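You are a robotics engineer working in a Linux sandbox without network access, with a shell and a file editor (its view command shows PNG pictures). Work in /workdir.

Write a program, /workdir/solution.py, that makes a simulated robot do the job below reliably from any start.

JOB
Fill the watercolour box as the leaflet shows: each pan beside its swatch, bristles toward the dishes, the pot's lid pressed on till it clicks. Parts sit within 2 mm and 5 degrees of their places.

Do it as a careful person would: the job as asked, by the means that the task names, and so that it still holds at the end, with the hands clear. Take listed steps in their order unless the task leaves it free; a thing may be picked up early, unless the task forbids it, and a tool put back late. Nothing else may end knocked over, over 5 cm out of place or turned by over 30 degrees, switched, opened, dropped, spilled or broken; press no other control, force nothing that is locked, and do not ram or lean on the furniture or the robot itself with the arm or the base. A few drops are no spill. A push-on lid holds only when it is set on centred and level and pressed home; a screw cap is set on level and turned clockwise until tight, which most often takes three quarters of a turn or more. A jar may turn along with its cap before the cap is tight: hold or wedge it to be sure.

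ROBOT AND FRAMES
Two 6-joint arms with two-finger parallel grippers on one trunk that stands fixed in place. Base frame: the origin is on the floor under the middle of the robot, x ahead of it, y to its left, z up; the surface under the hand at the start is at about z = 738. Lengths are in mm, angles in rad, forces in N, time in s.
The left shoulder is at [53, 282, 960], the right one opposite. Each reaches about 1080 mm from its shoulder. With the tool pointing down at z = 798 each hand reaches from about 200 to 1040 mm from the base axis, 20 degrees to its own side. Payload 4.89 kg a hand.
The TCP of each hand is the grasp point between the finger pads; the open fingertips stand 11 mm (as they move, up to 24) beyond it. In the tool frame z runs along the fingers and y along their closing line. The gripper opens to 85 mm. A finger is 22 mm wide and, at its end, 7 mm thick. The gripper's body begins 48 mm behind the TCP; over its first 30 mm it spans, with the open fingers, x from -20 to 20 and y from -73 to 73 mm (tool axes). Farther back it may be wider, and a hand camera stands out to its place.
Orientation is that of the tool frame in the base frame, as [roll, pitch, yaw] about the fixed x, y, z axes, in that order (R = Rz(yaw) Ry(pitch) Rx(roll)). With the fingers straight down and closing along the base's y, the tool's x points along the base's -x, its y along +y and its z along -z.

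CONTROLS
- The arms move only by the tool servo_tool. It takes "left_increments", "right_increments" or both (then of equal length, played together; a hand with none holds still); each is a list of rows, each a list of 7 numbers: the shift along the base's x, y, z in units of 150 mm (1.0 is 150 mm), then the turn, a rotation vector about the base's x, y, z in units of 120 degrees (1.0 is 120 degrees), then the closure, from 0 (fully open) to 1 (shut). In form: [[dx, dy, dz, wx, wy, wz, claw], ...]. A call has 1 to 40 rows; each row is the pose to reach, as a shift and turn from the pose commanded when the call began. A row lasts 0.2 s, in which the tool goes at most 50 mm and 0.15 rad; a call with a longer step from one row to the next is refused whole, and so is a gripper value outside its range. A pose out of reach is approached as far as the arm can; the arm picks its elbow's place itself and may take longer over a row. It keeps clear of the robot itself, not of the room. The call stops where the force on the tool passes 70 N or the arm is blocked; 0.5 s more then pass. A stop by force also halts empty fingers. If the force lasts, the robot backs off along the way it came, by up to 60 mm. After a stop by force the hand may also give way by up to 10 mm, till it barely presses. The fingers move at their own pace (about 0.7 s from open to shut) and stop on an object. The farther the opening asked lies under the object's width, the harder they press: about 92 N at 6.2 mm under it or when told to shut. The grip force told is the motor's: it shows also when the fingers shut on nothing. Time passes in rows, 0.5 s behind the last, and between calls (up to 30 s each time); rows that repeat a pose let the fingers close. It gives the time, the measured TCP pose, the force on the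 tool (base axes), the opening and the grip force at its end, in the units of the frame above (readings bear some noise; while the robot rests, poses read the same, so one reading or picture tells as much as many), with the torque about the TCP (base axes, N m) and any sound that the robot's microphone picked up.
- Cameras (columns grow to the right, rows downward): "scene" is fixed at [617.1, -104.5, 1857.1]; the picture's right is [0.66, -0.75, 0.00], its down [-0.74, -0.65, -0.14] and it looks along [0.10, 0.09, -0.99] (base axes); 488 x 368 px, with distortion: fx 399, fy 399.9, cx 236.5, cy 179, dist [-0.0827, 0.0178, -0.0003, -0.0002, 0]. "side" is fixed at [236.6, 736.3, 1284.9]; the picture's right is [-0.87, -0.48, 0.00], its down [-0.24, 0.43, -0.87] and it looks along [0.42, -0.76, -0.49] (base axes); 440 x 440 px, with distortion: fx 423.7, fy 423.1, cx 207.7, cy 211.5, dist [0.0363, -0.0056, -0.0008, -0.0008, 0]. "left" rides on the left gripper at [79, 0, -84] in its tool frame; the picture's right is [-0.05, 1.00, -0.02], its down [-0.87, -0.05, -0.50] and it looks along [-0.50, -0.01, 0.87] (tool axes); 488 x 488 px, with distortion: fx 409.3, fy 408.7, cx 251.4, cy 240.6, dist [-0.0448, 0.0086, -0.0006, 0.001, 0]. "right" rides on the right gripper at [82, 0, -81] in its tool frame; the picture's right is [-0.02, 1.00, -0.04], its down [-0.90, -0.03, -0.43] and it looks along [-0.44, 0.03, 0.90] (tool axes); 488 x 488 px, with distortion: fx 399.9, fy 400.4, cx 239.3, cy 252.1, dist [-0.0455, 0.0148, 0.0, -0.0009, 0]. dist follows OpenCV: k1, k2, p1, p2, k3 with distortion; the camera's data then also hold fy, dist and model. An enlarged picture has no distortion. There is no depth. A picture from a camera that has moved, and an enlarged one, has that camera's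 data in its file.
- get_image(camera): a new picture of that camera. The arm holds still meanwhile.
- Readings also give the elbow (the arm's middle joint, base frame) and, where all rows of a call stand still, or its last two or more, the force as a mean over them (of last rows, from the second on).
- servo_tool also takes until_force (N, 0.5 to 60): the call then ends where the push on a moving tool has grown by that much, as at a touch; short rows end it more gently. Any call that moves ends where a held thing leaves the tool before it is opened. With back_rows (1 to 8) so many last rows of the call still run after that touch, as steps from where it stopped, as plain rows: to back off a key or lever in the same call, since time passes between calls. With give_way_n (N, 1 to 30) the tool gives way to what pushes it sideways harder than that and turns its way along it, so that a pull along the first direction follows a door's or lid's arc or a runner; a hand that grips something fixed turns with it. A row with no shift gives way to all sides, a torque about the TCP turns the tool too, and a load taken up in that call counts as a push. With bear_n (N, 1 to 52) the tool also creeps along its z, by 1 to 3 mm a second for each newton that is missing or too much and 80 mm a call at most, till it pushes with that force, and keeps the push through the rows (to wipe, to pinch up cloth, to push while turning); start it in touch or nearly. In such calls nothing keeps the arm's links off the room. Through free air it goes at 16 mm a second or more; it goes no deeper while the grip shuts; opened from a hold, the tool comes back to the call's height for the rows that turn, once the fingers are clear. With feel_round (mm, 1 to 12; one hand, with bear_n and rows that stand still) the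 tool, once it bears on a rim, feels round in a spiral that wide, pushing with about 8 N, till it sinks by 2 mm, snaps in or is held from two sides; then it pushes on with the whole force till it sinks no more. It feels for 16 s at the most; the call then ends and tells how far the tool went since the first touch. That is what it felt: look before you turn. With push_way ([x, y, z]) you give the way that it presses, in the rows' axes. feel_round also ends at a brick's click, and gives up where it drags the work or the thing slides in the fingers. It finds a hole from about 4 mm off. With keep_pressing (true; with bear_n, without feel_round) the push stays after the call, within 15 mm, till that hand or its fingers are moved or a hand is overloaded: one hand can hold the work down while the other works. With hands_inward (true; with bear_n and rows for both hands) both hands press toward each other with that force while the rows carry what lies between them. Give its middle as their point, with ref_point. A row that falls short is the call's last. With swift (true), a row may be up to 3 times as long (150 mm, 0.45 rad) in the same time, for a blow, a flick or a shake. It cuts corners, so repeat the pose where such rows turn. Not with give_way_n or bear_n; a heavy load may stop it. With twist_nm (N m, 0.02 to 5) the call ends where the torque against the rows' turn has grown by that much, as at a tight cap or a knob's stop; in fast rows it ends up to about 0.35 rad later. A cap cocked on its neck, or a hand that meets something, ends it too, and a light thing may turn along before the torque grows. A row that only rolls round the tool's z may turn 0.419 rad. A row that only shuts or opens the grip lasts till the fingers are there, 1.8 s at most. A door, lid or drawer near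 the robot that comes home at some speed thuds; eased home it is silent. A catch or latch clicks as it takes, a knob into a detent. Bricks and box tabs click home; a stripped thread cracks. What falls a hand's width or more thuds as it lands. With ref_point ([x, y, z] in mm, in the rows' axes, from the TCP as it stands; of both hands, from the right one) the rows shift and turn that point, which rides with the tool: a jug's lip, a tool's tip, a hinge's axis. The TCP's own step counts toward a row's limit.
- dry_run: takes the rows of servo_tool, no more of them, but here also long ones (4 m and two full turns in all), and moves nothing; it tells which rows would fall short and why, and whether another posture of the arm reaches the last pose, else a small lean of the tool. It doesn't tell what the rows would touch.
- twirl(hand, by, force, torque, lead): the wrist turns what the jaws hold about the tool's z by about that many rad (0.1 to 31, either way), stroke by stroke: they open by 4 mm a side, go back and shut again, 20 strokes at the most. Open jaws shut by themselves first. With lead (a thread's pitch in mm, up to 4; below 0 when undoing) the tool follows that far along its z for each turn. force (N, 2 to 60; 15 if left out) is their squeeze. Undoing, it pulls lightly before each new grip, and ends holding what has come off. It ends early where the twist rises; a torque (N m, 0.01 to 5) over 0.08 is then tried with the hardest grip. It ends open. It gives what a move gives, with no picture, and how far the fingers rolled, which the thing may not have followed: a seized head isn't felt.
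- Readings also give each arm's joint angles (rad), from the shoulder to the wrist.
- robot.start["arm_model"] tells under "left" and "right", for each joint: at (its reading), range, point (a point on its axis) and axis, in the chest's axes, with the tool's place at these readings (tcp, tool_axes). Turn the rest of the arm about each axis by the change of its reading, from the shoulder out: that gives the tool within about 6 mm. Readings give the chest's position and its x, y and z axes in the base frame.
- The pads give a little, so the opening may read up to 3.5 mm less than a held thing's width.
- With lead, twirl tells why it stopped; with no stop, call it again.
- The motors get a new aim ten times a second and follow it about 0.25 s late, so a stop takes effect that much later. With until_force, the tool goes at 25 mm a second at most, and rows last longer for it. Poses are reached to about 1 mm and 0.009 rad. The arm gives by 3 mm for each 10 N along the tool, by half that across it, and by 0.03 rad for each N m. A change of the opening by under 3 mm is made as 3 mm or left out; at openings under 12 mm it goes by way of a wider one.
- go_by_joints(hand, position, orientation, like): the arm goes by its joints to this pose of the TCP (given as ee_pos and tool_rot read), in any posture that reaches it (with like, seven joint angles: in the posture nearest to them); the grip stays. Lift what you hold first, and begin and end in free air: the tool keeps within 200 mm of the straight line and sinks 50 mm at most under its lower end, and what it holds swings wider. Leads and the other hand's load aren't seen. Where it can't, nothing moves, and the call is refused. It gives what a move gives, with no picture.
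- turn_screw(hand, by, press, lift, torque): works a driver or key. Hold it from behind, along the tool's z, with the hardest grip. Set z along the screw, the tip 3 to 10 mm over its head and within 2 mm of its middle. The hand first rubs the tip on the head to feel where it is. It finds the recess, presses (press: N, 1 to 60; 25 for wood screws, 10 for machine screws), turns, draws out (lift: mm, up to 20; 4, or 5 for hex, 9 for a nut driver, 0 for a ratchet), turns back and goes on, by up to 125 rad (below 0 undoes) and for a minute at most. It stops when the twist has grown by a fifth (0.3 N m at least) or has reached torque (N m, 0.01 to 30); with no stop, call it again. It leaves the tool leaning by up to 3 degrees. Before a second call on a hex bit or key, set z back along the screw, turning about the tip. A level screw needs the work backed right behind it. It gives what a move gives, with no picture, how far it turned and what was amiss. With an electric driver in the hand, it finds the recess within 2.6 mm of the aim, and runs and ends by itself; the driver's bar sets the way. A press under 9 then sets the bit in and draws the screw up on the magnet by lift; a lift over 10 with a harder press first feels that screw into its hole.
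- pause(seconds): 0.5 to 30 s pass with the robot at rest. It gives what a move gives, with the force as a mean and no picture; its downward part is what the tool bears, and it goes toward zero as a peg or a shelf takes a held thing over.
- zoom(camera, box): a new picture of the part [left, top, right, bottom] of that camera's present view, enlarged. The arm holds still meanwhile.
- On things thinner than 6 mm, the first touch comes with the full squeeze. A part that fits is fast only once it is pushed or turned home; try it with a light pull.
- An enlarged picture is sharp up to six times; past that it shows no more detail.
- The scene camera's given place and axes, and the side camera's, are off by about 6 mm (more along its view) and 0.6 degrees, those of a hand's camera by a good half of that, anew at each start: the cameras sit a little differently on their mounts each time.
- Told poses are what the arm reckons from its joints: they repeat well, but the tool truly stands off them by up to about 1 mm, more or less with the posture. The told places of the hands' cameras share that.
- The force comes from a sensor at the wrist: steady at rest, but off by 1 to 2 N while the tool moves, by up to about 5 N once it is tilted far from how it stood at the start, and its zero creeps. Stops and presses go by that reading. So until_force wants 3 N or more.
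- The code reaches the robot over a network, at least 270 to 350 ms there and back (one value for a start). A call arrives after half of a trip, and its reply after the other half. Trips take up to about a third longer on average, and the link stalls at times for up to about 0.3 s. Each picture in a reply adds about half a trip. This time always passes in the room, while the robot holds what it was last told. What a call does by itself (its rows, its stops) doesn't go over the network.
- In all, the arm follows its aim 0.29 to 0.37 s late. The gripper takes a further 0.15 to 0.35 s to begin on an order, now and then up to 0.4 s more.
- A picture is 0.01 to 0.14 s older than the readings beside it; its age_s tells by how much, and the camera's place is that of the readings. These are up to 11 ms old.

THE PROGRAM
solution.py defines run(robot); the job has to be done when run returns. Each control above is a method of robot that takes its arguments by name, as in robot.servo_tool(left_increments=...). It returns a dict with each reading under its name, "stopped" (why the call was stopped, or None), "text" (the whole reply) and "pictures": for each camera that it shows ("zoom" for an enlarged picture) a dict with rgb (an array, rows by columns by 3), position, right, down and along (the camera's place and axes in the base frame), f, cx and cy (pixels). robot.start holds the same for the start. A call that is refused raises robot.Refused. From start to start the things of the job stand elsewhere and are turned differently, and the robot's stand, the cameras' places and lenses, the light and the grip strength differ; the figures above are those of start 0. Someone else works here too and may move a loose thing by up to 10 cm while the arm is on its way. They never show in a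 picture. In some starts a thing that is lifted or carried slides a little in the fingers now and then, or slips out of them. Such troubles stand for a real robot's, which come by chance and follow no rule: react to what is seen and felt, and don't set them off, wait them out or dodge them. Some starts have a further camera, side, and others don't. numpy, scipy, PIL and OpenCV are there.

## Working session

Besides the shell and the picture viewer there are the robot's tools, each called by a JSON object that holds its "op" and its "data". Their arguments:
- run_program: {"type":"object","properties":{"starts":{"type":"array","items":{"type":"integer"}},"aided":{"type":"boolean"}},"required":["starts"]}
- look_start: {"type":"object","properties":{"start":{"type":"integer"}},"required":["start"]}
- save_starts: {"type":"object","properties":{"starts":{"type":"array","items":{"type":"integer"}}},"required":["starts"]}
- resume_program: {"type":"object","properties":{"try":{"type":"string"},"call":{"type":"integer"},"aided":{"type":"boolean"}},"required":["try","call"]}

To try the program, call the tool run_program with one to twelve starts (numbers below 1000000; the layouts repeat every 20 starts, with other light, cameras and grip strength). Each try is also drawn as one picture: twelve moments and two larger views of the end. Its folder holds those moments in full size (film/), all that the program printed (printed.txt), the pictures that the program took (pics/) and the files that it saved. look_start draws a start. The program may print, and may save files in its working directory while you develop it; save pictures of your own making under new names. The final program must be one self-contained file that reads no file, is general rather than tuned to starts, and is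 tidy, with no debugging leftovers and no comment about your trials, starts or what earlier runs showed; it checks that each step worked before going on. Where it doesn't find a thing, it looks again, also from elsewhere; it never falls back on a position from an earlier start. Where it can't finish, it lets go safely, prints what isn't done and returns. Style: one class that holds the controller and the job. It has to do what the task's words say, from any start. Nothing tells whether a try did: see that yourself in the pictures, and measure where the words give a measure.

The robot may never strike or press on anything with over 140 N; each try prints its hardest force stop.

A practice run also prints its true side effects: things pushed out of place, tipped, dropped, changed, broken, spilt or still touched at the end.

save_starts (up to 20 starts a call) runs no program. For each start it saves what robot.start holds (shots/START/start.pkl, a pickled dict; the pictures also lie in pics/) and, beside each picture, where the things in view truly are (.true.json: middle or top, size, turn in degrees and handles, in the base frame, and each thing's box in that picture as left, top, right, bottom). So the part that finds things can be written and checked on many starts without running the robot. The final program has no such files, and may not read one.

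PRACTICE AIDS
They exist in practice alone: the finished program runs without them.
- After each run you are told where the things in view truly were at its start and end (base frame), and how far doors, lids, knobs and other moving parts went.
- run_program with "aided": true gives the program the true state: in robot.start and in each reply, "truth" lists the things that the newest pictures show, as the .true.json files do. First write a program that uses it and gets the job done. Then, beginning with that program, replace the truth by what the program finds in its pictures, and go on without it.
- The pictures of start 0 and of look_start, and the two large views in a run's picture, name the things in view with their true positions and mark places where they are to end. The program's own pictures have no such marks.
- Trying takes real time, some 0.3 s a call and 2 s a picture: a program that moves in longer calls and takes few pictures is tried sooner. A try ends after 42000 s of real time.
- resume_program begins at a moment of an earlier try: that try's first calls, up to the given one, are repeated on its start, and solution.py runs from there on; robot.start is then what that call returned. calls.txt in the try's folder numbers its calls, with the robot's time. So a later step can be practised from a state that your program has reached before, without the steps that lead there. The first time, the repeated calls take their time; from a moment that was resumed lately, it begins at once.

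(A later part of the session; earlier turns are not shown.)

```bash
cd /workdir && cat dev/build.py && python dev/build.py && wc -l solution.py && sed -n 1,520p solution.py
```

```text
import sys,glob
s=''.join(open(f).read() for f in sorted(glob.glob('/workdir/src/*.py')))
open('/workdir/dev/sol.py','w').write(s)
if len(sys.argv)>1 and sys.argv[1]=='lib': sys.exit()
if len(sys.argv)>1: s+=open('/workdir/dev/hook.py').read()+open(f'/workdir/dev/main_{sys.argv[1]}.py').read()
if len(sys.argv)>3:
    import pickle,base64,zlib,numpy as np
    start,log,st=pickle.load(open(sorted(glob.glob(f'/workdir/runs/{sys.argv[2]}*/log.pkl'),key=len)[0],'rb'))
    start=dict(start); start['pictures']={k:{**p,'rgb':np.zeros_like(p['rgb'])} for k,p in start['pictures'].items()}
    s+='\n_BLOB = %r\n'%base64.b85encode(zlib.compress(pickle.dumps((start,st['states'][int(sys.argv[3])])))).decode()
compile(s,'solution.py','exec'); open('/workdir/solution.py','w').write(s)
1644 solution.py
"""Fill the watercolour box in the leaflet's order: rails, brushes, pans, dishes, pot, lid.

The hand cameras are calibrated on the box's swatches. Every part is then located by
fitting the edges of its model to pictures: before it is taken, in the hand, and in its seat.
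Poses are 4 x 4 matrices, lengths are in mm and angles in rad.
"""
from functools import partial
from itertools import product
from types import SimpleNamespace

import cv2
import numpy as np
from numpy.linalg import inv, norm
from scipy import fft, ndimage
from scipy.optimize import least_squares, linear_sum_assignment
from scipy.spatial.transform import Rotation

DEG = np.pi / 180
SIDE = {"left": 1, "right": -1}
OTHER = {"left": "right", "right": "left"}
DOWN = np.diag([-1.0, 1.0, -1.0, 1.0])
OVER = np.diag([1.0, -1.0, -1.0, 1.0])
WIDE = 85.0
TIP, WRIST = (0, 0, 24), (0, 0, -250)
PAD_HALF_WIDTH = 11.0
TABLE_GUESS = 738.0

# The kit at its design size; its true scale is measured on the box. The box's frame lies on
# its top, midway between the swatches, with x toward the far row and y away from the wells.
HALF = {"rail": (20, 88, 7), "brush": (5, 82.3, 5), "pan": (15.5, 10, 8.5),
        "dish": (22, 22, 10), "pot": (20, 20, 21), "lid": (23.2, 23.2, 5.5)}
COUNT = {"rail": 2, "brush": 2, "pan": 12, "dish": 2, "pot": 1, "lid": 1}
LONG, ROUND = ("rail", "brush"), ("dish", "pot", "lid")
CELLS, PITCH = (70, 42, 14, -14, -42, -70), 28
SWATCH_X, RAIL_X, BRUSH_X, WELL_X, WELL_Y = 76.43, 47, 12, 53, -142
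BOX_SPAN = ((-85, -180, -18), (85, 100, 0))
# The brushes lie in two notched bars: at first on a stand on the mat, in the end in the box.
REST_HEIGHT = 16.3
REST_SPANS = [((x - half, y - 3, low), (x + half, y + 3, high)) for y in (55.8, -14.8)
              for x, half, low, high in ((0, 22.8, 0, 9), (0, 6.7, 9, REST_HEIGHT),
                                         (20, 2.8, 9, REST_HEIGHT), (-20, 2.8, 9, REST_HEIGHT))]
MAT_SPAN = ((-161, -441, -28), (161, 361, -18))
LABEL_HEIGHT = 0.2
HANDLE_LENGTH = 122.4
# How deep each part sinks into its seat, how high over its foot the fingertips may hold it,
# and how far from its middle.
SINK = {"rail": 5, "brush": 7.3, "pan": 7.5, "dish": 7, "pot": 7, "lid": 7}
GRIP_HEIGHTS = {"rail": (6.4, 9.5), "brush": (1.6, 3.2), "pan": (8.8, 11, 13), "dish": (9, 14),
                "pot": (20, 30), "lid": (1.8, 6)}
GRIP_OFFSETS = {"rail": (0, 7, -7, 30, -30), "brush": (34, 0, 17, 50, 62, -17),
                "pan": (0, 2.5, -2.5)}
SQUEEZE = 5
# How far off a close and a rough guess of a pose may be, along and about its axes.
CLOSE, ROUGH = (1, 1, 1, 0.015, 0.015, 0.02), (8, 8, 12, 0.01, 0.01, 0.03)


def shift(x, y, z):
    pose = np.eye(4)
    pose[:3, 3] = x, y, z
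    return pose


def turn(x, y, z):
    pose = np.eye(4)
    pose[:3, :3] = cv2.Rodrigues(np.array([x, y, z], float))[0]
    return pose


def rotvec(pose):
    return Rotation.from_matrix(pose[:3, :3]).as_rotvec()


def apply(pose, points):
    return np.asarray(points, float) @ pose[:3, :3].T + pose[:3, 3]


def placed(pose, point):
    """The pose's orientation at another point."""
    return shift(*(point - pose[:3, 3])) @ pose


def nudged(pose, step):
    """The pose shifted by step[:3] and turned about its own origin by step[3:]."""
    return placed(turn(*step[3:]) @ pose, pose[:3, 3] + step[:3])


def between(start, end):
    """The step that nudges one pose onto another."""
    return np.r_[end[:3, 3] - start[:3, 3], rotvec(end @ inv(start))]


def heading(pose):
    return np.arctan2(pose[1, 0] - pose[0, 1], pose[0, 0] + pose[1, 1])


def levelled(pose):
    return shift(*pose[:3, 3]) @ turn(0, 0, heading(pose))


def upward(pose):
    """The axis of the pose's own frame that points most nearly up."""
    axis = np.abs(pose[2, :3]).argmax()
    return np.eye(3)[axis] * np.sign(pose[2, axis])


def facing_up(axis):
    """An orientation that has this axis of its own frame pointing up."""
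    pose = np.eye(4)
    pose[:3, :3] = np.roll(axis, 1), np.cross(axis, np.roll(axis, 1)), axis
    return pose


def unspun(pose, axis):
    """The pose turned about one of its own axes till the next one points as far up as it can."""
    return pose @ turn(*np.eye(3)[axis] * np.arctan2(pose[2, axis - 1], pose[2, (axis + 1) % 3]))


def unit(vectors):
    return vectors / (norm(vectors, axis=-1, keepdims=True) + 1e-9)


def strongest(fits):
    return max(fits, key=lambda result: result.evidence)


def block(pose, low, high, scale=1.0):
    """A solid cuboid, as its middle's pose and its half sizes."""
    low, high = np.multiply(low, scale), np.multiply(high, scale)
    return pose @ shift(*(low + high) / 2), np.abs(high - low) / 2


HOVER = shift(0, 0, -34)


class BoxFiller:
    """The controller and the job. A step that fails raises RuntimeError and is tried anew."""

    def __init__(self, robot):
        self.robot = robot
        self.reading = robot.start
        self.random = np.random.default_rng(0)
        self.opening = {hand: WIDE for hand in SIDE}
        self.arm_error = {hand: np.zeros(3) for hand in SIDE}
        self.mount_error = {hand: np.eye(4) for hand in SIDE}
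        self.lens = {hand: self.make_view(robot.start["pictures"][hand], hand) for hand in SIDE}
        self.mount = {hand: self.lens[hand].mount for hand in SIDE}
        self.scale = 0.96
        self.box = None
        self.mat = None
        self.seats = {}
        self.parts = []
        self.stand = []
        self.decoys = []
        self.tried_grips = []
        self.hand = "left"
        self.held = None
        self.pressings = 0
        self.clicked = False

    # ------------------------------------------------------------------ arms

    def tool(self, hand):
        pose = shift(*(self.reading[hand + "_ee_pos"] + self.arm_error[hand]))
        pose[:3, :3] = Rotation.from_euler("xyz", self.reading[hand + "_tool_rot"]).as_matrix()
        return pose

    def chain(self, hand, angles):
        """The tool's pose at these joint angles, with a point and the axis of each joint."""
        model = self.robot.start["arm_model"][hand]
        frame = shift(*self.robot.start["chest position"])
        frame[:3, :3] = np.transpose(self.robot.start["chest axes"])
        points, axes = [], []
        for point, axis, change in zip(np.array(model["point"]), np.array(model["axis"]),
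                                       np.subtract(angles, model["at"])):
            points.append(apply(frame, point))
            axes.append(frame[:3, :3] @ axis)
            joint = turn(*axis * change)
            joint[:3, 3] = point - joint[:3, :3] @ point
            frame = frame @ joint
        tool = shift(*model["tcp"])
        tool[:3, :3] = np.transpose(model["tool_axes"])
        return frame @ tool, np.array(points), np.array(axes)

    def posture(self, hand, pose, margin=0.22):
        """Joint angles for a pose, or None if the arm is not at ease there.

        The elbow has to be neither straight nor folded, and the wrist off the table and clear
        of the other arm."""
        model = self.robot.start["arm_model"][hand]
        angles = np.array(model["at"])
        low, high = np.transpose(model["range"])
        if norm(self.outward(OTHER[hand], apply(pose, WRIST))) < 290 + 200 * margin:
            return None
        for _ in range(25):
            tool, points, axes = self.chain(hand, angles)
            error = between(tool, pose) * [1, 1, 1, 300, 300, 300]
            if norm(error) < 0.3:
                fold = min(2.7 - angles[3], np.sin(angles[5]) - 0.45)
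                easy = angles[3] > margin and fold > margin / 4
                return angles if easy and points[3:6, 2].min() > TABLE_GUESS + 125 else None
            rates = np.vstack([np.cross(axes, tool[:3, 3] - points).T, 300 * axes.T])
            step = np.linalg.solve(rates.T @ rates + 30 * np.eye(7), rates.T @ error)
            angles = angles + step * min(1, 0.6 / np.abs(step[:6]).max())
            angles[:6] = np.clip(angles[:6], low[:6], high[:6])
            angles[6] = (angles[6] + np.pi) % (2 * np.pi) - np.pi
        return None

    def outward(self, hand, point):
        """The level way from the arm's base to a point."""
        return (point - np.array(self.robot.start["arm_model"][hand]["point"][1])) * [1, 1, 0]

    def play(self, hand, poses, **options):
        """Send the tool through the poses; returns why it was stopped, or None."""
        closure = float(np.clip(1 - self.opening[hand] / WIDE, 0, 1))
        units = np.repeat([150, 120 * DEG], 3)
        start = self.tool(hand)
        for first in range(0, len(poses), 40):
            batch = poses[first:first + 40]
            rows = [(between(start, pose) / units).tolist() + [closure] for pose in batch]
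            self.reading = self.robot.servo_tool(**{hand + "_increments": rows}, **options)
            self.listen()
            if self.load(hand) and not self.gripping(hand):
                raise RuntimeError(f"the {self.held.part.kind} slipped out of the fingers")
            if self.reading["stopped"]:
                return self.reading["stopped"]
            start = batch[-1]
        return None

    @staticmethod
    def line(start, end, pace):
        step = between(start, end)
        count = int(max(norm(step[:3]) / pace, norm(step[3:]) / 0.13)) + 1
        return [nudged(start, step * (i + 1) / count) for i in range(count)]

    def move(self, hand, pose, pace=20, **options):
        return self.play(hand, self.line(self.tool(hand), pose, pace), **options)

    def settle(self, hand, pose, points):
        """Creep toward a pose until these points of the tool's frame stand at their places."""
        for tolerance in (0.65, 0.7, 0.8, 0.9, 1):
            tool = self.tool(hand)
            misses = (apply(tool, points) - apply(pose, points)) * [1, 1, 0.5]
            if norm(misses, axis=1).max() < tolerance:
                return
            self.play(hand, [nudged(tool, 0.8 * between(tool, pose))])

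    def jaws(self, hand, opening):
        """Drive the fingers to an opening; returns the opening they came to."""
        self.opening[hand] = opening
        self.play(hand, [self.tool(hand)] * 2)
        return self.reading[hand + "_width"]

    def gripping(self, hand):
        return self.reading[hand + "_finger_force"] > 5

    def listen(self):
        """Note whether the lid was heard to take; that may also come as the fingers let go."""
        pot, heard = self.seats.get("pot"), str(self.reading.get("heard"))
        if pot and pot.part and ("snap" in heard or "click" in heard):
            self.clicked = True

    def route(self, hand, goal, height):
        """Poses that lead up, across with the lowest point at this height, and down."""
        start = self.tool(hand)
        angles = np.array(self.reading[hand + "_joint angles"])
        final = self.posture(hand, goal, 0.08)
        if final is None:
            raise RuntimeError("a pose is out of reach")
        solids = self.gripper(hand) + self.load(hand)

        def raised(pose):
            return shift(0, 0, max(0, height - self.lowest(solids, pose))) @ pose

        ends = raised(start)[:3, 3], raised(goal)[:3, 3]
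        count = int(max(norm(ends[1] - ends[0]) / 42, np.abs(final - angles).max() / 0.115)) + 1
        stations = [start, raised(start), raised(start)]
        for share in np.arange(1, count) / count:
            pose = self.chain(hand, angles + share * (final - angles))[0]
            stations.append(raised(placed(pose, ends[0] + share * (ends[1] - ends[0]))))
        return stations + [raised(goal), raised(goal), goal]

    def travel(self, hand, goal, tolerance=4):
        """Bring the tool to a pose over everything that stands on the table."""
        floor = TABLE_GUESS + 120 if self.box is None else self.box[2, 3] + 36
        solids, obstacles = self.gripper(hand) + self.load(hand), self.obstacles()
        for height in floor + np.array([0, 15, 35, 60, 100]):
            stations = self.route(hand, goal, height)
            if all(self.gap(solids, obstacles, pose) > 8 for pose in stations[2:-2]):
                break
        poses = []
        for here, there in zip(stations, stations[1:]):
            if poses or norm(between(here, there)) > 0.01:
                poses += self.line(here, there, 45)
        stopped = self.play(hand, poses)
        if stopped:
            raise RuntimeError(stopped)
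        if norm(between(self.tool(hand), goal)[:3]) > 4:
            self.move(hand, goal)
        if norm(between(self.tool(hand), goal)[:3]) > tolerance:
            raise RuntimeError("the arm fell short")

    def park(self, hand):
        rest = shift(400, 500 * SIDE[hand], TABLE_GUESS + 250) @ DOWN
        if norm(between(self.tool(hand), rest)[:3]) > 20:
            self.travel(hand, rest)

    def make_room(self, hand):
        self.park(OTHER[hand])
        self.hand = hand

    # ------------------------------------------------------------------ solids

    @staticmethod
    def fingertip(opening):
        """How far the fingertips stand beyond the TCP."""
        return np.interp(opening, [0, 15, 30, 45, 60, 85], [24.3, 24.6, 23.9, 22.1, 19.2, 11.3])

    def fingers(self, opening):
        """The fingers' pads, knuckles and links as solids in the tool's frame."""
        inner, tip = opening / 2, self.fingertip(opening)
        spans = (((-PAD_HALF_WIDTH, inner, tip - 38), (PAD_HALF_WIDTH, inner + 7.5, tip)),
                 ((-8, inner + 7, tip - 38), (8, inner + 12, tip - 6.6)),
                 ((-8, inner + 7, tip - 38), (8, inner + 14.5, tip - 9)),
                 ((-15, inner, tip - 52), (15, inner + 30, tip - 36)),
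                 ((-20, inner / 2, -48), (20, min(73, inner + 52), tip - 50)))
        return [block(np.eye(4), np.multiply(low, (1, side, 1)), np.multiply(high, (1, side, 1)))
                for low, high in spans for side in (1, -1)]

    def gripper(self, hand, opening=None):
        """The whole hand with its camera, as solids in the tool's frame."""
        return self.fingers(self.opening[hand] if opening is None else opening) + [
            block(np.eye(4), (-24, -73, -78), (24, 73, -48)),
            block(np.eye(4), (-55, -50, -290), (50, 50, -78)),
            block(self.mount[hand], (-28, -26, -42), (28, 26, 8))]

    def load(self, hand, frame=np.eye(4)):
        """What a hand holds, as solids in the tool's frame or with the tool at a pose."""
        holding = self.held is not None and self.held.hand == hand
        return self.body(self.held.part.kind, frame @ self.held.pose) if holding else []

    def half(self, kind):
        return np.multiply(HALF[kind], self.scale)

    def body(self, kind, pose):
        """A part as solids; four cuboids make an octagon round a brush or a round part."""
        if kind in ("rail", "pan"):
            return [(pose, self.half(kind))]
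        axis, slim = ((0, 1, 0), (1, 1, 0.414)) if kind == "brush" else ((0, 0, 1), (1, 0.414, 1))
        return [(pose @ turn(*np.multiply(axis, k * np.pi / 4)), self.half(kind) * slim)
                for k in range(4)]

    def levels(self):
        """The heights of the table, the mat and the box's top."""
        return self.box[2, 3] + self.scale * np.array([MAT_SPAN[0][2], MAT_SPAN[1][2], 0])

    def leaflet(self):
        """The leaflet, which leans back behind the mat, as a solid with some margin."""
        low, high = np.multiply(MAT_SPAN, self.scale)
        foot = self.mat @ shift(high[0] + 18, (low[1] + high[1]) / 2, low[2])
        return block(foot @ turn(0, 29 * DEG, 0), (0, -216, 0), (30, 216, 315))

    def bodies(self, but=None):
        """The brush rests and the parts as solids, except one part and what is held."""
        solids = [block(self.box, *span, self.scale) for span in REST_SPANS] + self.stand
        for part in self.parts:
            if part is not but and not (self.held and self.held.part is part):
                solids += self.body(part.kind, part.pose)
        return solids

    def things(self, but=None):
        """Everything that stands on the mat and the table."""
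        return [self.leaflet(), block(self.box, *BOX_SPAN, self.scale), *self.bodies(but)]

    def obstacles(self, but=None):
        """The table, the mat and everything on them, once the box has told where they are."""
        if self.mat is None:
            return []
        table = block(shift(0, 0, self.levels()[0]), (150, -900, -60), (1400, 900, 0))
        return [table, block(self.mat, *MAT_SPAN, self.scale), *self.things(but)]

    @staticmethod
    def lowest(solids, frame=np.eye(4)):
        return min((frame @ pose)[2, 3] - np.abs((frame @ pose)[2, :3]) @ half
                   for pose, half in solids)

    @staticmethod
    def gap(solids, others, frame=np.eye(4)):
        """The least clearance between two sets of solids by separating axes; < 0 in overlap."""
        if not others:
            return np.inf
        poses, halves = frame @ np.array([s[0] for s in solids]), np.array([s[1] for s in solids])
        poses2, halves2 = np.array([s[0] for s in others]), np.array([s[1] for s in others])
        apart = poses2[None, :, :3, 3] - poses[:, None, :3, 3]
        rough = norm(apart, axis=2) - norm(halves, axis=1)[:, None] - norm(halves2, axis=1)
        i, j = np.nonzero(rough <= max(60, rough.min()))
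        own, other = poses[i, :3, :3].transpose(0, 2, 1), poses2[j, :3, :3].transpose(0, 2, 1)
        crossed = np.cross(own[:, :, None], other[:, None]).reshape(-1, 9, 3)
        axes = np.concatenate([own, other, crossed], axis=1)
        usable, axes = norm(axes, axis=2) > 0.01, unit(axes)
        spans = np.concatenate([own * halves[i, :, None], other * halves2[j, :, None]], axis=1)
        gaps = (np.abs(axes @ apart[i, j, :, None])[..., 0]
                - np.abs(axes @ spans.transpose(0, 2, 1)).sum(2))
        return np.where(usable, gaps, -np.inf).max(1).min()

    @staticmethod
    def hidden(eye, points, solids):
        """Which points lie in or behind one of the solids, seen from the eye."""
        covered = np.zeros(len(points), bool)
        for pose, half in solids:
            origin = (eye - pose[:3, 3]) @ pose[:3, :3]
            rays = pose[:3, :3].T @ (points - eye).T + 1e-9
            one, two = (-half - origin)[:, None] / rays, (half - origin)[:, None] / rays
            enter, leave = np.minimum(one, two).max(0), np.maximum(one, two).min(0)
            covered |= (enter < leave) & (enter < 1) & (leave > 0)
        return covered

    # ------------------------------------------------------------------ pictures

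    @staticmethod
    def tints(rgb):
        """Two masks: where a picture is about as white as anything near, and where it is blue."""
        red, green, blue = channels = np.float32(rgb).transpose(2, 0, 1)
        pale = 1.5 * channels.min(0) - 0.5 * channels.max(0)
        palest = ndimage.maximum_filter(ndimage.gaussian_filter(pale, 2), 121)
        return np.dstack([ndimage.maximum_filter(pale, 3) > 0.6 * palest,
                          blue > 1.25 * np.maximum(red, green) + 5])

    def make_view(self, picture, hand=None):
        told = shift(*picture["position"])
        told[:3, :3] = np.transpose([picture["right"], picture["down"], picture["along"]])
        smooth = cv2.GaussianBlur(np.float32(picture["rgb"]), (0, 0), 1, sigmaY=2)
        grain = np.median(norm(np.gradient(smooth, axis=1), axis=2))
        view = SimpleNamespace(
            rgb=np.asarray(picture["rgb"]), hand=hand, told=told, pose=told, fingers=[],
            focal=np.array([picture["f"], picture.get("fy", picture["f"])]),
            centre=np.array([picture["cx"], picture["cy"]]) - 0.5,
            dist=picture.get("dist", np.zeros(5)), faint=max(1.2, 2.5 * grain),
            tints=self.tints(picture["rgb"]))
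        if hand:
            view.pose = self.corrected(view)
            view.mount = inv(self.tool(hand)) @ shift(*self.arm_error[hand]) @ told
            solids = self.fingers(self.reading[hand + "_width"])
            solids.append(block(np.eye(4), (-20, -73, -78), (22, 73, -44)))
            view.fingers = [(self.tool(hand) @ pose, half + 0.7) for pose, half in solids]
        return view

    def corrected(self, view):
        """The calibrated pose of the hand camera that took a view."""
        return shift(*self.arm_error[view.hand]) @ view.told @ self.mount_error[view.hand]

    @staticmethod
    def project(view, points):
        """The pixels at which points appear."""
        local = (points - view.pose[:3, 3]) @ view.pose[:3, :3]
        depth = np.maximum(local[..., 2], 1)
        x, y = np.clip(local[..., 0] / depth, -1.1, 1.1), np.clip(local[..., 1] / depth, -1.1, 1.1)
        k1, k2, p1, p2, k3 = view.dist
        r = x * x + y * y
        gain = 1 + r * (k1 + r * (k2 + r * k3))
        bent = (x * gain + 2 * p1 * x * y + p2 * (r + 2 * x * x),
                y * gain + 2 * p2 * x * y + p1 * (r + 2 * y * y))
        return np.stack(bent, axis=-1) * view.focal + view.centre

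    def shows(self, view, points, solids=()):
        """Which points are in the picture and not covered by the fingers or the solids."""
        pixels = self.project(view, points)
        inside = ((pixels > 4) & (pixels < np.array(view.rgb.shape[1::-1]) - 5)).all(1)
        inside[inside] = ~self.hidden(view.pose[:3, 3], points[inside], [*view.fingers, *solids])
        return inside

    @staticmethod
    def sample(image, pixels):
        return cv2.remap(np.float32(image), np.float32(pixels), None, cv2.INTER_LINEAR,
                         borderMode=cv2.BORDER_REPLICATE)

    def colour(self, view, points, solids=()):
        """The median colour at the points, or None if most of them are out of sight."""
        seen = self.shows(view, points, solids)
        if seen.mean() < 0.4:
            return None
        return np.median(self.sample(view.rgb, self.project(view, points[seen])[None])[0], axis=0)

    def snap(self, hand, points=None):
        """A picture from the hand's camera, enlarged on the points if there are any."""
        if points is None:
            return self.make_view(self.robot.get_image(camera=hand)["pictures"][hand], hand)
        lens = self.lens[hand]
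        lens.pose = self.tool(hand) @ self.mount[hand] @ self.mount_error[hand]
        limit = np.array(lens.rgb.shape[1::-1])
        pixels = np.clip(self.project(lens, points), 0, limit)
        size = int(np.clip(np.ptp(pixels, axis=0).max(), limit.min() / 4, limit.min()))
        corner = np.clip((pixels.min(0) + pixels.max(0) - size) / 2, 0, limit - size).astype(int)
        reply = self.robot.zoom(camera=hand, box=[*corner.tolist(), *(corner + size).tolist()])
        return self.make_view(reply["pictures"]["zoom"], hand)

    def vantage(self, hand, point, distance, yaw=0.0, lean=0.0, sway=0.0):
        """A free tool pose from which the camera sees the point, or None.

        The fingers lean away from the arm's base (further where the reach asks for it) and
        sway to the side."""
        out = unit(self.outward(hand, point))
        sight = unit(self.mount[hand][:3, 2] + [0.15, 0, 0])
        target = self.mount[hand][:3, 3] + distance * sight
        solids, obstacles = self.gripper(hand, WIDE) + self.load(hand), self.obstacles()
        for tilt in np.arange(lean, 42 * DEG, 6 * DEG):
            tipped = turn(*(np.cross(out, [0, 0, 1]) * tilt + out * sway))
            pose = shift(*point) @ tipped @ turn(0, 0, yaw) @ DOWN @ shift(*-target)
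            if self.posture(hand, pose, 0.3) is not None and self.gap(solids, obstacles, pose) > 15:
                return pose
        return None

    def look(self, hand, point, distance, yaw=0.0, lean=0.0, sway=0.0, frame=None):
        """Go and take a picture of a point; returns a list with that view, or an empty one."""
        pose = self.vantage(hand, point, distance, yaw, lean, sway)
        if pose is None:
            return []
        self.make_room(hand)
        if not self.load(hand):
            self.opening[hand] = WIDE
        self.travel(hand, pose, tolerance=50)
```

```bash
cd /workdir && ls runs | tail -40; for d in runs/033_*; do echo $d; cat $d/printed.txt | tail -5; done
```

```text
025_start203
025_start206
025_start207
025_start208
025_start212
025_start213
025_start215
025_start216
025_start217
025_start219
026_start216
027_start216
028_start302
028_start304
028_start305
028_start309
028_start310
028_start311
028_start314
028_start318
028_start336
028_start341
028_start354
028_start363
029_start318
030_start318
031_start302
032_start302
033_start302
033_start318
033_start336
033_start401
033_start402
033_start403
033_start404
033_start409
033_start410
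033_start412
033_start413
033_start414
runs/033_start302
#667 t=1418 PRINT The box is filled. cpu 140 calls 667 t 1418.5
runs/033_start318
#585 t=1170 PRINT The box is filled. cpu 111 calls 585 t 1169.5
runs/033_start336
#623 t=1298 PRINT The box is filled. cpu 127 calls 623 t 1298.3
runs/033_start401
#619 t=1223 PRINT The box is filled. cpu 103 calls 619 t 1222.7
runs/033_start402
#648 t=1393 PRINT The box is filled. cpu 183 calls 648 t 1393.2
runs/033_start403
#597 t=1211 PRINT The box is filled. cpu 140 calls 597 t 1211.0
runs/033_start404
#560 t=1176 PRINT The box is filled. cpu 132 calls 560 t 1175.5
runs/033_start409
#566 t=1165 PRINT The box is filled. cpu 102 calls 566 t 1165.4
runs/033_start410
#585 t=1230 PRINT The box is filled. cpu 115 calls 585 t 1230.1
runs/033_start412
#608 t=1234 PRINT The box is filled. cpu 251 calls 608 t 1234.2
runs/033_start413
#583 t=1250 PRINT The box is filled. cpu 200 calls 583 t 1250.5
runs/033_start414
#578 t=1246 PRINT The box is filled. cpu 149 calls 578 t 1245.9
```

```bash
cd /workdir && sed -n 520,1010p solution.py
```

```text
        self.travel(hand, pose, tolerance=50)
        view = self.snap(hand, frame)
        view.fingers += self.load(hand, self.tool(hand))
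        return [view]

    # ------------------------------------------------------------------ edge models

    @staticmethod
    def segment(start, end, spacing, sense=0):
        """Points along a straight edge, each followed by the edge's direction and its sense.

        The sense is 1 if the edge is brighter on its left, -1 if on its right, else 0."""
        start, run = np.array(start, float), np.subtract(end, start)
        count = max(2, int(norm(run) / spacing))
        shares = (np.arange(count)[:, None] + 1) / (count + 1)
        return np.hstack([start + shares * run, np.tile([*unit(run), sense], (count, 1))])

    def rectangle(self, middle, half_x, half_y, spacing, sense=0):
        corners = np.add(middle, [(half_x, half_y, 0), (-half_x, half_y, 0),
                                  (-half_x, -half_y, 0), (half_x, -half_y, 0)])
        return [self.segment(corners[i - 1], corners[i], spacing, sense) for i in range(4)]

    def cuboid(self, low, high, eye, spacing):
        """The edges of a cuboid that border on a face turned to the eye."""
        bounds, edges = np.array([low, high], float), []
        facing = np.array([eye < bounds[0], eye > bounds[1]])
        for axis, i, j in product(range(3), (0, 1), (0, 1)):
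            if facing[i, axis - 1] or facing[j, axis - 2]:
                ends = bounds.copy()
                ends[:, axis - 1], ends[:, axis - 2] = bounds[i, axis - 1], bounds[j, axis - 2]
                edges.append(self.segment(*ends, spacing))
        return edges

    def box_edges(self):
        edges = self.rectangle((0, -40, -0.3), 84.8, 140, 10)
        for x in (SWATCH_X, -SWATCH_X):
            edges += self.rectangle((x, 0, LABEL_HEIGHT), 6, 84, 8, 1)
            for y in CELLS:
                edges += self.rectangle((x, y, LABEL_HEIGHT), 4.7, 10.4, 3, -1)
        return edges

    def pan_edges(self, eye):
        """The walls, the paint that stands a little over the rim, and the chamfered foot."""
        edges = self.cuboid((-15.5, -10, -5.7), (15.5, 10, 7.5), eye, 2)
        for paint, foot in zip(self.rectangle((0, 0, 7.5), 14.25, 8.75, 2, -1),
                               self.rectangle((0, 0, -8.3), 14.2, 8.7, 2)):
            aside, above = unit(eye) @ np.cross(paint[0, 3:6], [0, 0, 1]), unit(eye)[2]
            if above > 0.25:
                edges.append(paint + [0, 0, 0.7 * (aside < 0), 0, 0, 0, 0])
            if aside - 0.5 * above > 0.55:
                edges.append(foot)
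        return edges

    def rail_edges(self, eye):
        edges = self.cuboid((-19.9, -88, -6), (19.9, 88, 6.9), eye, 6)
        for y in CELLS if eye[2] > 7 else ():
            edges += self.rectangle((0, y, 6.9), 16.1, 10.6, 5)
        return edges

    @staticmethod
    def brush_edges(eye):
        """Both flanks, the two ends of the ferrule and the butt; the bristles point to -y."""
        stations = [-82.3, -74, -66, -60, -42, -39, -29, 69, 80.5, 82.3]
        radii = [0.2, 2.4, 3.55, 2.55, 3.2, 3.8, 4.75, 4.8, 3.2, 1.5]
        front = unit(eye * [1, 0, 1])
        side, along = np.cross(front, [0, 1, 0]), np.array([0, 1.0, 0])
        y = np.arange(-78, 80, 3.0)[:, None]
        radius = np.interp(y, stations, radii)
        slope = np.interp(y + 0.5, stations, radii) - np.interp(y - 0.5, stations, radii)
        edges = [np.hstack([y * along + way * radius * side, unit(along + way * slope * side)])
                 for way in (1, -1)]
        arc = np.linspace(-0.7, 0.7, 10)[:, None]
        butt = -2.2 if eye[1] > 82 else 2.2
        for y, radius in ((-60.1, 3.0), (-40.1, 3.85), (82, butt)):
            edges.append(np.hstack([y * along + radius * (np.cos(arc) * front + np.sin(arc) * side),
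                                    np.cos(arc) * side - np.sin(arc) * front]))
        return [np.pad(edge, ((0, 0), (0, 1))) for edge in edges]

    def round_edges(self, kind, eye):
        radius, _, height = HALF[kind]
        arc = np.linspace(0, 2 * np.pi, 56, endpoint=False)
        ring = np.stack([np.cos(arc), np.sin(arc), arc, -np.sin(arc), np.cos(arc), arc, arc], 1)
        front = ring[:, :2] @ eye[:2] > radius
        top, foot = height - 0.2, (0 if kind == "lid" else 2.3) - height
        mouth = foot if kind == "lid" else top

        def circle(size, z, sense=0):
            return ring * [size, size, 0, 1, 1, 0, 0] + [0, 0, z, 0, 0, 0, sense]

        edges = [circle(radius, z)[front | (eye[2] / z > 1)] for z in (top, foot)]
        if eye[2] / mouth > 1:
            edges.append(circle(radius - (3.15 if kind == "dish" else 2.1), mouth, -np.sign(mouth)))
        if norm(eye[:2]) > 2 * radius:
            for way in (1, -1):
                angle = np.arctan2(eye[1], eye[0]) + way * np.arccos(radius / norm(eye[:2]))
                x, y = radius * np.cos(angle), radius * np.sin(angle)
                edges.append(self.segment((x, y, foot), (x, y, height), 3))
        return edges

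    def edges(self, kind, pose, eye):
        """Points, directions and senses of the edges that a thing at this pose shows to the eye."""
        local = apply(inv(pose), eye) / self.scale
        if kind == "box":
            edges = self.box_edges()
        elif kind == "stand":
            edges = [edge for span in REST_SPANS for edge in self.cuboid(*span, local, 2.5)]
        elif kind in ROUND:
            edges = self.round_edges(kind, local)
        else:
            edges = {"pan": self.pan_edges, "rail": self.rail_edges,
                     "brush": self.brush_edges}[kind](local)
        edges = np.vstack(edges)
        points, ways = apply(pose, edges[:, :3] * self.scale), edges[:, 3:6] @ pose[:3, :3].T
        across = norm(np.cross(ways, unit(points - eye)), axis=1) > 0.3
        return points[across], ways[across], edges[across, 6]

    # ------------------------------------------------------------------ fitting

    def trace(self, kind, pose, view, reach, solids):
        """For each point of the model's edges, the picture's edges within reach across it."""
        eye = view.pose[:3, 3]
        points, ways, senses = self.edges(kind, pose, eye)
        seen = self.shows(view, points, solids)
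        if seen.sum() < 12:
            return None
        points, ways, senses = points[seen], ways[seen], senses[seen]
        pixels = self.project(view, points)
        along = unit(self.project(view, points + 0.1 * ways) - pixels)
        across = along[:, ::-1] * [1, -1]
        normals = unit(np.cross(ways, points - eye))
        gain = ((self.project(view, points + 0.1 * normals) - pixels) * across).sum(1) / 0.1
        count = int(reach * np.median(np.abs(gain))) + 5
        steps = np.arange(-count, count + 1)
        beside = np.linspace(-1, 1, 5) * np.clip(np.median(np.abs(gain)), 2, 5)
        grid = (pixels[:, None, None] + beside[:, None, None] * along[:, None, None]
                + steps[:, None] * across[:, None, None])
        patch = self.sample(view.rgb, grid.reshape(-1, len(steps), 2)).reshape(*grid.shape[:3], 3)
        change = ndimage.gaussian_filter1d(patch.mean(1), 0.8, axis=1, order=1)
        slope = norm(change, axis=2)
        drift = np.tensordot(patch, beside / (beside @ beside), (1, 0))
        drift = norm(ndimage.gaussian_filter1d(drift, 0.8, axis=1), axis=2)
        before, after = np.roll(slope, 1, 1), np.roll(slope, -1, 1)
        crest = ((slope > before) & (slope >= after) & (slope > 2.2 * drift)
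                 & (slope > 0.22 * ndimage.maximum_filter1d(slope, 9, axis=1)))
        crest &= change.sum(2) * (gain * senses)[:, None] >= 0
        crest[:, [0, -1]] = False
        strength = crest * slope ** 3 / (slope ** 3 + view.faint ** 3)
        sharpness = np.maximum(2 * slope - before - after, 1e-6)
        found = steps + crest * 0.5 * (after - before) / sharpness
        best = np.argsort(-strength * (1 - 0.3 * np.abs(steps) / count), axis=1)[:, :5]
        found, strength = np.take_along_axis(found, best, 1), np.take_along_axis(strength, best, 1)
        return SimpleNamespace(
            points=points, normals=normals, offsets=found / gain[:, None], strength=strength,
            pixels=pixels, across=across, gain=gain,
            blur=np.hypot(0.35 if kind == "brush" else 0.25, 0.55 / gain))

    def fit(self, kind, guess, views, spread, axes=np.eye(3), solids=()):
        """Fit a thing's edges to the views, from many starts round a guess.

        The spread tells how far off the guess may be, along and about the axes. The result has
        the pose, the share of the edges that were found and the evidence that they add up to."""
        basis = np.kron(np.eye(2), axes) * spread
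        pose, total, matched = guess, np.zeros(6), np.zeros(1)
        size = max(HALF.get(kind, [120]))
        extent = max(spread[:3]) + 0.5 * size * max(spread[3:])
        for share, starts in ((1, 40), (0.35, 24), (0, 1)):
            reach = 1.6 * share * extent + 0.8
            traces = [self.trace(kind, pose, view, reach, solids) for view in views]
            traces = [trace for trace in traces if trace]
            if not traces:
                return SimpleNamespace(kind=kind, pose=guess, paint=None, count=0, support=0.0,
                                       evidence=-np.inf)
            points, normals, offsets, strength, blur = (
                np.concatenate([getattr(trace, name) for trace in traces]).astype(np.float32)
                for name in ("points", "normals", "offsets", "strength", "blur"))
            rates = np.hstack([normals, np.cross(points - pose[:3, 3], normals)]) @ basis
            squares = (rates[:, :, None] * rates[:, None]).reshape(-1, 36)
            steps = self.random.normal(0, 0.55 * share, (starts, 6))
            steps[:2] = 0
            widths = reach * np.resize([0.08, 0.3, 0.18], starts)[:, None]
            for fade in (1, 1, 0.7, 0.5, 0.35, 0.2, 0.1, 0, 0):
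                width = np.float32(np.maximum(blur, fade * widths))
                moved = np.float32(steps @ rates.T)
                misses = offsets.T[:, None] - moved
                votes = strength.T[:, None] * np.exp(-np.minimum(0.5 * (misses / width) ** 2, 15))
                matched = votes.max(0)
                wanted = moved + (votes ** 2 * misses).sum(0) / ((votes ** 2).sum(0) + 1e-20)
                weights = matched / (2 * width) ** 2
                steps = np.linalg.solve((weights @ squares).reshape(-1, 6, 6) + np.eye(6),
                                        ((weights * wanted) @ rates - total)[..., None])[..., 0]
            best = np.argmax(matched.sum(1) - 2 * ((total + steps) ** 2).sum(1))
            pose = nudged(pose, basis @ steps[best])
            total, matched = total + steps[best], matched[best]
        return SimpleNamespace(kind=kind, pose=pose, paint=None, count=len(matched),
                               support=float(matched.mean()),
                               evidence=float((matched - 0.35).sum()))

    def top_view(self, view, height, cell):
        """The picture laid on a level plane: points, their colours and which are in sight."""
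        def plane(xs, ys):
            return np.stack(np.broadcast_arrays(xs[:, None], ys[None], height), axis=-1)

        rough = plane(np.arange(250, 1130, 8.0), np.arange(-720, 720, 8.0))
        solids = [] if self.mat is None else [self.leaflet()]
        seen = self.shows(view, rough.reshape(-1, 3), solids).reshape(rough.shape[:2])
        seen &= unit(view.pose[:3, 3] - rough)[..., 2] > 0.55
        bounds = rough[seen] if seen.any() else rough[0, :1]
        low, high = bounds.min(0) - 8, bounds.max(0) + 8
        grid = plane(np.arange(low[0], high[0], cell), np.arange(low[1], high[1], cell))
        fineness = cell * view.focal[0] / (view.pose[2, 3] - height)
        smooth = cv2.GaussianBlur(np.float32(view.rgb), (0, 0), 0.4 * fineness)
        flat = cv2.GaussianBlur(self.sample(smooth, self.project(view, grid)), (0, 0), 0.7)
        return grid, flat, self.sample(seen, (grid[..., 1::-1] - rough[0, 0, 1::-1]) / 8) > 0.9

    @staticmethod
    def correlate(field, spots, ways, yaws):
        """Where a field of edges holds an outline: (score, index, yaw).

        Places and ways are complex numbers, and so are edges, with twice their angle. The
        score is that of the lengthwise or of the crosswise edges, whichever is less."""
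        shape = [fft.next_fast_len(int(n + np.abs(spots).max()) + 2) for n in field.shape]
        spectrum, lengthwise = fft.fft2(field, shape), np.abs(ways.real) > 0.7
        scores, angles = np.zeros(field.shape), np.zeros(field.shape)

        def turned(yaw):
            at = spots * np.exp(1j * yaw)
            return np.array([at.real, at.imag]), -np.conj(ways * np.exp(1j * yaw)) ** 2

        for yaw in yaws:
            (places, edges), stencil = turned(yaw), np.zeros(shape, np.complex64)
            np.add.at(stencil, tuple(np.rint(-places).astype(int)), edges / len(edges))
            score = fft.ifft2(spectrum * fft.fft2(stencil)).real[:len(field), :field.shape[1]]
            angles[score > scores] = yaw
            scores = np.maximum(scores, score)
        peaks = (scores == ndimage.maximum_filter(scores, 7)) & (scores > 0.2)
        for index in zip(*np.nonzero(peaks)):
            places, edges = turned(angles[index])
            match = (edges * ndimage.map_coordinates(field, (places.T + index).T, order=1)).real
            yield min(match[lengthwise].mean(), match[~lengthwise].mean()), index, angles[index]

    def spot(self, kind, resting, view, cell):
        """Where the view shows an outline of a thing that rests so: (score, pose), best first."""
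        points, ways, senses = self.edges(kind, resting, resting[:3, 3] + [0, 0, 1000])
        grid, flat, seen = self.top_view(view, np.median(points[:, 2]), cell)
        field = ((np.gradient(flat, axis=0) + 1j * np.gradient(flat, axis=1)) ** 2).sum(2)
        field *= seen / (ndimage.maximum_filter(np.abs(field), 5) + view.faint ** 2)
        field = ndimage.gaussian_filter(np.complex64(field), 0.7)
        spots, ways = points @ [1, 1j, 0] / cell, ways @ [1, 1j, 0]
        circular = kind in ROUND and resting[2, 2] > 0.9
        span = 2 * np.pi if kind == "box" else 0.01 if circular else np.pi
        yaws = np.arange(0, span, 2.2 / np.abs(spots).max())
        outlines = [slice(None)] if kind == "box" else senses == np.unique(senses)[:, None]
        hits = [(score, shift(*grid[index][:2], 0) @ turn(0, 0, yaw) @ resting)
                for outline in outlines
                for score, index, yaw in self.correlate(field, spots[outline], ways[outline], yaws)]
        return sorted(hits, key=lambda hit: -hit[0])

    def spot_brushes(self, height, view):
        """Where the view shows a blue-green streak like a brush's handle: (score, pose)."""
        grid, flat, seen = self.top_view(view, height, 1.25)
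        tint = np.log((flat[..., 1] + flat[..., 2] + 20) / (2 * flat[..., 0] + 20))
        tint = ndimage.gaussian_filter(ndimage.white_tophat(tint, 15) * seen, 2)
        crest = np.uint8(tint > np.maximum(0.1, 0.85 * ndimage.maximum_filter(tint, 5)))
        length, hits = HANDLE_LENGTH * self.scale, []
        lines = cv2.HoughLinesP(crest, 1, DEG / 2, 40, minLineLength=length / 2, maxLineGap=10)
        for line in [] if lines is None else lines.reshape(-1, 4):
            ends = grid[line[1::2], line[::2]]
            way = ends[1] - ends[0]
            pose = shift(*ends.mean(0)) @ turn(0, 0, np.arctan2(-way[0], way[1]))
            hits.append((1 - 4 * abs(norm(way) / length - 1),
                         pose @ shift(0, length / 2 - self.half("brush")[1], 0)))
        return hits

    # ------------------------------------------------------------------ the box

    def likeliest_box(self, pose, views):
        """The best fit of the box among the poses in which its rows of swatches look the same."""
        guesses = [pose @ shift(0, cells * PITCH * self.scale, 0) @ turn(0, 0, yaw)
                   for cells in (0, 1, -1) for yaw in (0, np.pi)]
        return strongest(self.fit("box", guess, views, [1, 1, 0.2, 0, 0, 0.003])
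                         for guess in guesses)

    def box_in(self, view, guess):
        """The box as one uncalibrated view shows it near a guess or anywhere else, or None."""
        guesses = [guess] + [pose for rise in (0, -7, 7, -14, 14) for _, pose
                             in self.spot("box", shift(0, 0, guess[2, 3] + rise), view, 2.5)[:1]]
        found = strongest(self.fit("box", pose, [view], ROUGH) for pose in guesses)
        found = self.likeliest_box(found.pose, [view])
        return found.pose if found.support > 0.45 and found.evidence > 40 else None

    def find_box(self):
        """Find the box roughly: where it was, where the scene camera has it or along the table."""
        guesses = [] if self.box is None else [self.box]
        height = self.box[2, 3] if guesses else TABLE_GUESS + 27
        scene = self.make_view(self.robot.get_image(camera="scene")["pictures"]["scene"])
        guesses += [pose for _, pose in self.spot("box", shift(0, 0, height), scene, 4.0)[:1]]
        guesses += [shift(x, y, height) for x in (700, 560) for y in (0, 200, -200)]
        for guess in guesses:
            hand = self.held.hand if self.held else "left" if guess[1, 3] > -100 else "right"
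            point = np.minimum(guess[:3, 3], [820, np.inf, np.inf])
            for view in self.look(hand, point, 320, lean=10 * DEG):
                pose = self.box_in(view, guess)
                if pose is not None:
                    return levelled(pose)
        raise RuntimeError("the box was not found")

    def tour(self, hand):
        """Pictures of the box from many sides."""
        views = []
        for yaw, lean, sway, distance in ((0, 8, 0, 300), (0, 28, 0, 210), (-50, 0, 22, 230),
                                          (-100, 20, 0, 270), (-90, -12, -12, 200),
                                          (0, -18, 0, 220), (50, 0, -22, 230),
                                          (100, 20, 0, 270), (90, -12, 12, 200)):
            views += self.look(hand, self.box[:3, 3], distance, yaw * DEG, lean * DEG, sway * DEG)
        return views

    def swatch_points(self, view, pose):
        """Points on the swatches' edges, the pixels that show them and the way across each."""
        trace = self.trace("box", pose, view, 1.0, [])
        votes = trace.strength * np.exp(-0.5 * (trace.offsets / trace.blur[:, None]) ** 2)
        offsets = trace.offsets[np.arange(len(votes)), votes.argmax(1)]
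        model = apply(inv(pose), trace.points) / self.scale
        good = (votes.max(1) > 0.3) & (model[:, 2] > 0)
        pixels = trace.pixels + (offsets * trace.gain)[:, None] * trace.across
        return view, model[good], pixels[good], (trace.across / trace.gain[:, None])[good]

    def calibrate(self):
        """Measure the box's pose and scale, the cameras' mounts and the arms' disagreement."""
        def misses(values):
            self.box = shift(*values[:3]) @ turn(0, 0, values[3])
            self.scale = values[4]
            for hand, error in zip(SIDE, values[8:].reshape(2, 6)):
                self.arm_error[hand] = SIDE[hand] * values[5:8]
                self.mount_error[hand] = nudged(np.eye(4), error)
            for view in views:
                view.pose = self.corrected(view)
            rows = [0.3 * values[5:8], values[8:] * np.tile(np.repeat([0.05, 30], 3), 2)]
            for view, model, pixels, across in shots:
                seen = self.project(view, apply(self.box, model * self.scale))
                rows.append(((seen - pixels) * across).sum(1))
            return np.concatenate(rows)

        self.box = self.mat = self.find_box()
        views = self.tour("left") + self.tour("right")
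        values = np.r_[self.box[:3, 3], heading(self.box), self.scale, np.zeros(15)]
        for spread in (ROUGH, (1, 1, 1, 0.003, 0.003, 0.005)):
            fits = [self.fit("box", self.box, [view], spread) for view in views]
            shots = [self.swatch_points(view, found.pose) for view, found in zip(views, fits)
                     if found.support > 0.5]
            if min(sum(shot[0].hand == hand for shot in shots) for hand in SIDE) < 5:
                raise RuntimeError("the cameras saw too little of the box")
            values = least_squares(misses, values, x_scale="jac", loss="soft_l1", f_scale=0.3).x
            scatter = np.std(misses(values))
        if scatter > 0.5:
            raise RuntimeError("the views of the box disagree")
        self.move_box(self.likeliest_box(self.box, views).pose)
        print(f"box at {self.box[:3, 3].round(1)}, turned {heading(self.box) / DEG:.2f} deg, "
              f"scale {self.scale:.4f}, scatter {scatter:.2f} mm")
        for hand, mount in self.mount.items():
            steps = [between(mount, view.mount) for view in views if view.hand == hand]
            self.mount[hand] = nudged(mount, np.mean(steps, axis=0))
        self.mat = self.box
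        return views

    def move_box(self, pose):
        """Take the box, with what lies in it, to stand at another place on the mat."""
        pose = placed(levelled(pose), np.r_[pose[:2, 3], self.box[2, 3]])
        for part in self.parts:
            if self.in_box(part.pose):
                part.pose = pose @ inv(self.box) @ part.pose
        self.box = pose

    def track_box(self, views):
        """Follow the loose box in views that show enough of it; look for it if it is gone."""
        found = self.fit("box", self.box, views, [1.5, 1.5, 0.5, 0, 0, 0.006], solids=self.bodies())
        if found.support > (0.36 if found.count >= 45 else 0.7):
            self.move_box(found.pose)
        elif found.count >= 45:
            self.move_box(self.find_box())
            raise RuntimeError("the box had to be looked for again")

    def swatch_colour(self, x, y, views):
        """A swatch's colour as a share of the white beside it."""
        inner = [(x + dx, y + dy, 0) for dx in (-2, 0, 2) for dy in (-6, -2, 2, 6)]
        white = [(x + dx, y - 14 * np.sign(y), 0) for dx in (-3, -1, 1, 3)]
        pairs = [[self.colour(view, apply(self.box, np.multiply(points, self.scale)))
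                  for points in (inner, white)] for view in views]
        return np.median([one / (two + 1) for one, two in pairs
                          if one is not None and two is not None], axis=0)

    def lay_out(self, views):
        """List the seats in the leaflet's order; each row begins beside the brush rest."""
        def add(name, kind, x, y, rim, base=None, colour=None):
            place = np.multiply((x, y, rim - SINK[kind] + HALF[kind][2]), self.scale)
            self.seats[name] = SimpleNamespace(name=name, kind=kind, place=place, colour=colour,
                                               base=self.seats.get(base), part=None, turns=0)

        rows = (("far", 1), ("near", -1))
        for row, way in rows:
            add(f"{row} rail", "rail", way * RAIL_X, 0, 0)
        for row, way in rows:
            add(f"{row} brush", "brush", way * BRUSH_X, 0, REST_HEIGHT)
        for (row, way), cell in product(rows, (3, 0, 1, 2, 4, 5)):
            add(f"{row} pan {cell + 1}", "pan", way * RAIL_X, CELLS[cell],
                2 * HALF["rail"][2] - SINK["rail"], f"{row} rail",
                self.swatch_colour(way * SWATCH_X, CELLS[cell], views))
        add("middle dish", "dish", 0, WELL_Y, 0)
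        add("near dish", "dish", -WELL_X, WELL_Y, 0)
        add("pot", "pot", WELL_X, WELL_Y, 0)
        add("lid", "lid", WELL_X, WELL_Y, 2 * HALF["pot"][2] - SINK["pot"], "pot")

    # ------------------------------------------------------------------ finding parts

    def missing(self, kind):
        return COUNT[kind] - sum(part.kind == kind for part in self.parts)

    def strike(self, part):
        self.parts = [other for other in self.parts if other is not part]

    def in_box(self, pose):
        x, y, _ = apply(inv(self.box), pose[:3, 3]) / self.scale
        return BOX_SPAN[0][0] < x < BOX_SPAN[1][0] and BOX_SPAN[0][1] < y < BOX_SPAN[1][1]

    def corners(self, kind, pose, margin=0.0):
        return apply(pose, np.array(list(product((-1, 1), repeat=3))) * (self.half(kind) + margin))

    def alike(self, kind, pose, other, tolerance):
        """Whether a part takes up the same space in two poses."""
        one, two = (np.c_[at[:3, :3] * HALF[kind] @ at[:3, :3].T, at[:3, 3]]
                    for at in (pose, other))
        return norm(one - two) < tolerance

    def doubles(self, part, others):
        """Whether a part's middle lies within another one of its kind."""
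        bounds = self.half(part.kind) + 1.5
        return any((np.abs(apply(inv(other.pose), part.pose[:3, 3])) < bounds).all()
                   for other in others if other is not part and other.kind == part.kind)

    def doubted(self, part):
        """Whether a part doubles another, or close looks have kept failing to find it there."""
        return (self.doubles(part, self.parts)
                or sum(self.alike(part.kind, part.pose, pose, 3) for pose in self.decoys) > 1)

    def views_on(self, pose, views):
        """The nearest few views that show a place."""
        point = pose[None, :3, 3]
        seeing = [view for view in views if self.shows(view, point, [self.leaflet()])[0]]
        return sorted(seeing, key=lambda view: norm(view.pose[:3, 3] - point))[:5]

    def paint(self, pose, views, solids):
        """The colour of a pan's paint as a share of its rim's white, or None if out of sight."""
        inner = np.array(list(product((-9, -3, 3, 9), (-4, 0, 4), [8])))
        rim = np.vstack(self.rectangle((0, 0, 7.5), 14.9, 9.4, 2))
        rims = [rim[:, :3] + np.cross(rim[:, 3:6], [0, 0, 0.4 * out]) for out in range(-2, 3)]
        inner, rims = apply(pose, inner * self.scale), apply(pose, np.multiply(rims, self.scale))
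        shares = []
        for view in views:
            colour, seen = self.colour(view, inner, solids), self.shows(view, rims[2], solids)
            facing = unit(view.pose[:3, 3] - pose[:3, 3]) @ pose[:3, 2] > 0.2
            if facing and colour is not None and seen.sum() > 8:
                band = self.sample(view.rgb, self.project(view, rims[:, seen]))
                white = band[band.min(2).argmax(0), np.arange(seen.sum())]
                shares.append(colour / (np.median(white, axis=0) + 1))
        return np.median(shares, axis=0) if shares else None

    def tinted(self, kind, pose, views, solids=()):
        """The share of a small part's upper face or rim that is white, or blue for the lid."""
        if kind in LONG:
            return 1.0
        up, arc = upward(pose), np.linspace(0, 2 * np.pi, 32, endpoint=False)[:, None]
        ring = np.cos(arc) * np.roll(up, 1) + np.sin(arc) * np.roll(up, 2)
        if kind == "pan":
            ring /= np.abs(ring).max(1, keepdims=True)
        points = apply(pose, (ring * (0.95 if up[2] > 0 else 0.55) + 0.95 * up) * self.half(kind))
        shares = []
        for view in views:
            pixels = np.int32(self.project(view, points[self.shows(view, points, solids)]) + 0.5)
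            shares += list(view.tints[pixels[:, 1], pixels[:, 0], int(kind == "lid")])
        return np.mean(shares) if shares else 0.0

    @staticmethod
    def leeway(kind, wide):
        """How far a part may be from a guess, along and about its own axes."""
        lever = np.hypot(np.roll(HALF[kind], 1), np.roll(HALF[kind], 2))
        if wide:
            return [3, 3, 3, *np.minimum(0.25, 7 / lever)]
        return [2, 2, 1.6, *np.minimum([0.025, 0.025, 0.07], 2.6 / lever)]

    def measure(self, kind, guess, views, solids):
        """Refine a part's pose; try it turned over too, and a rail shifted by a cell."""
        def refined(pose):
```

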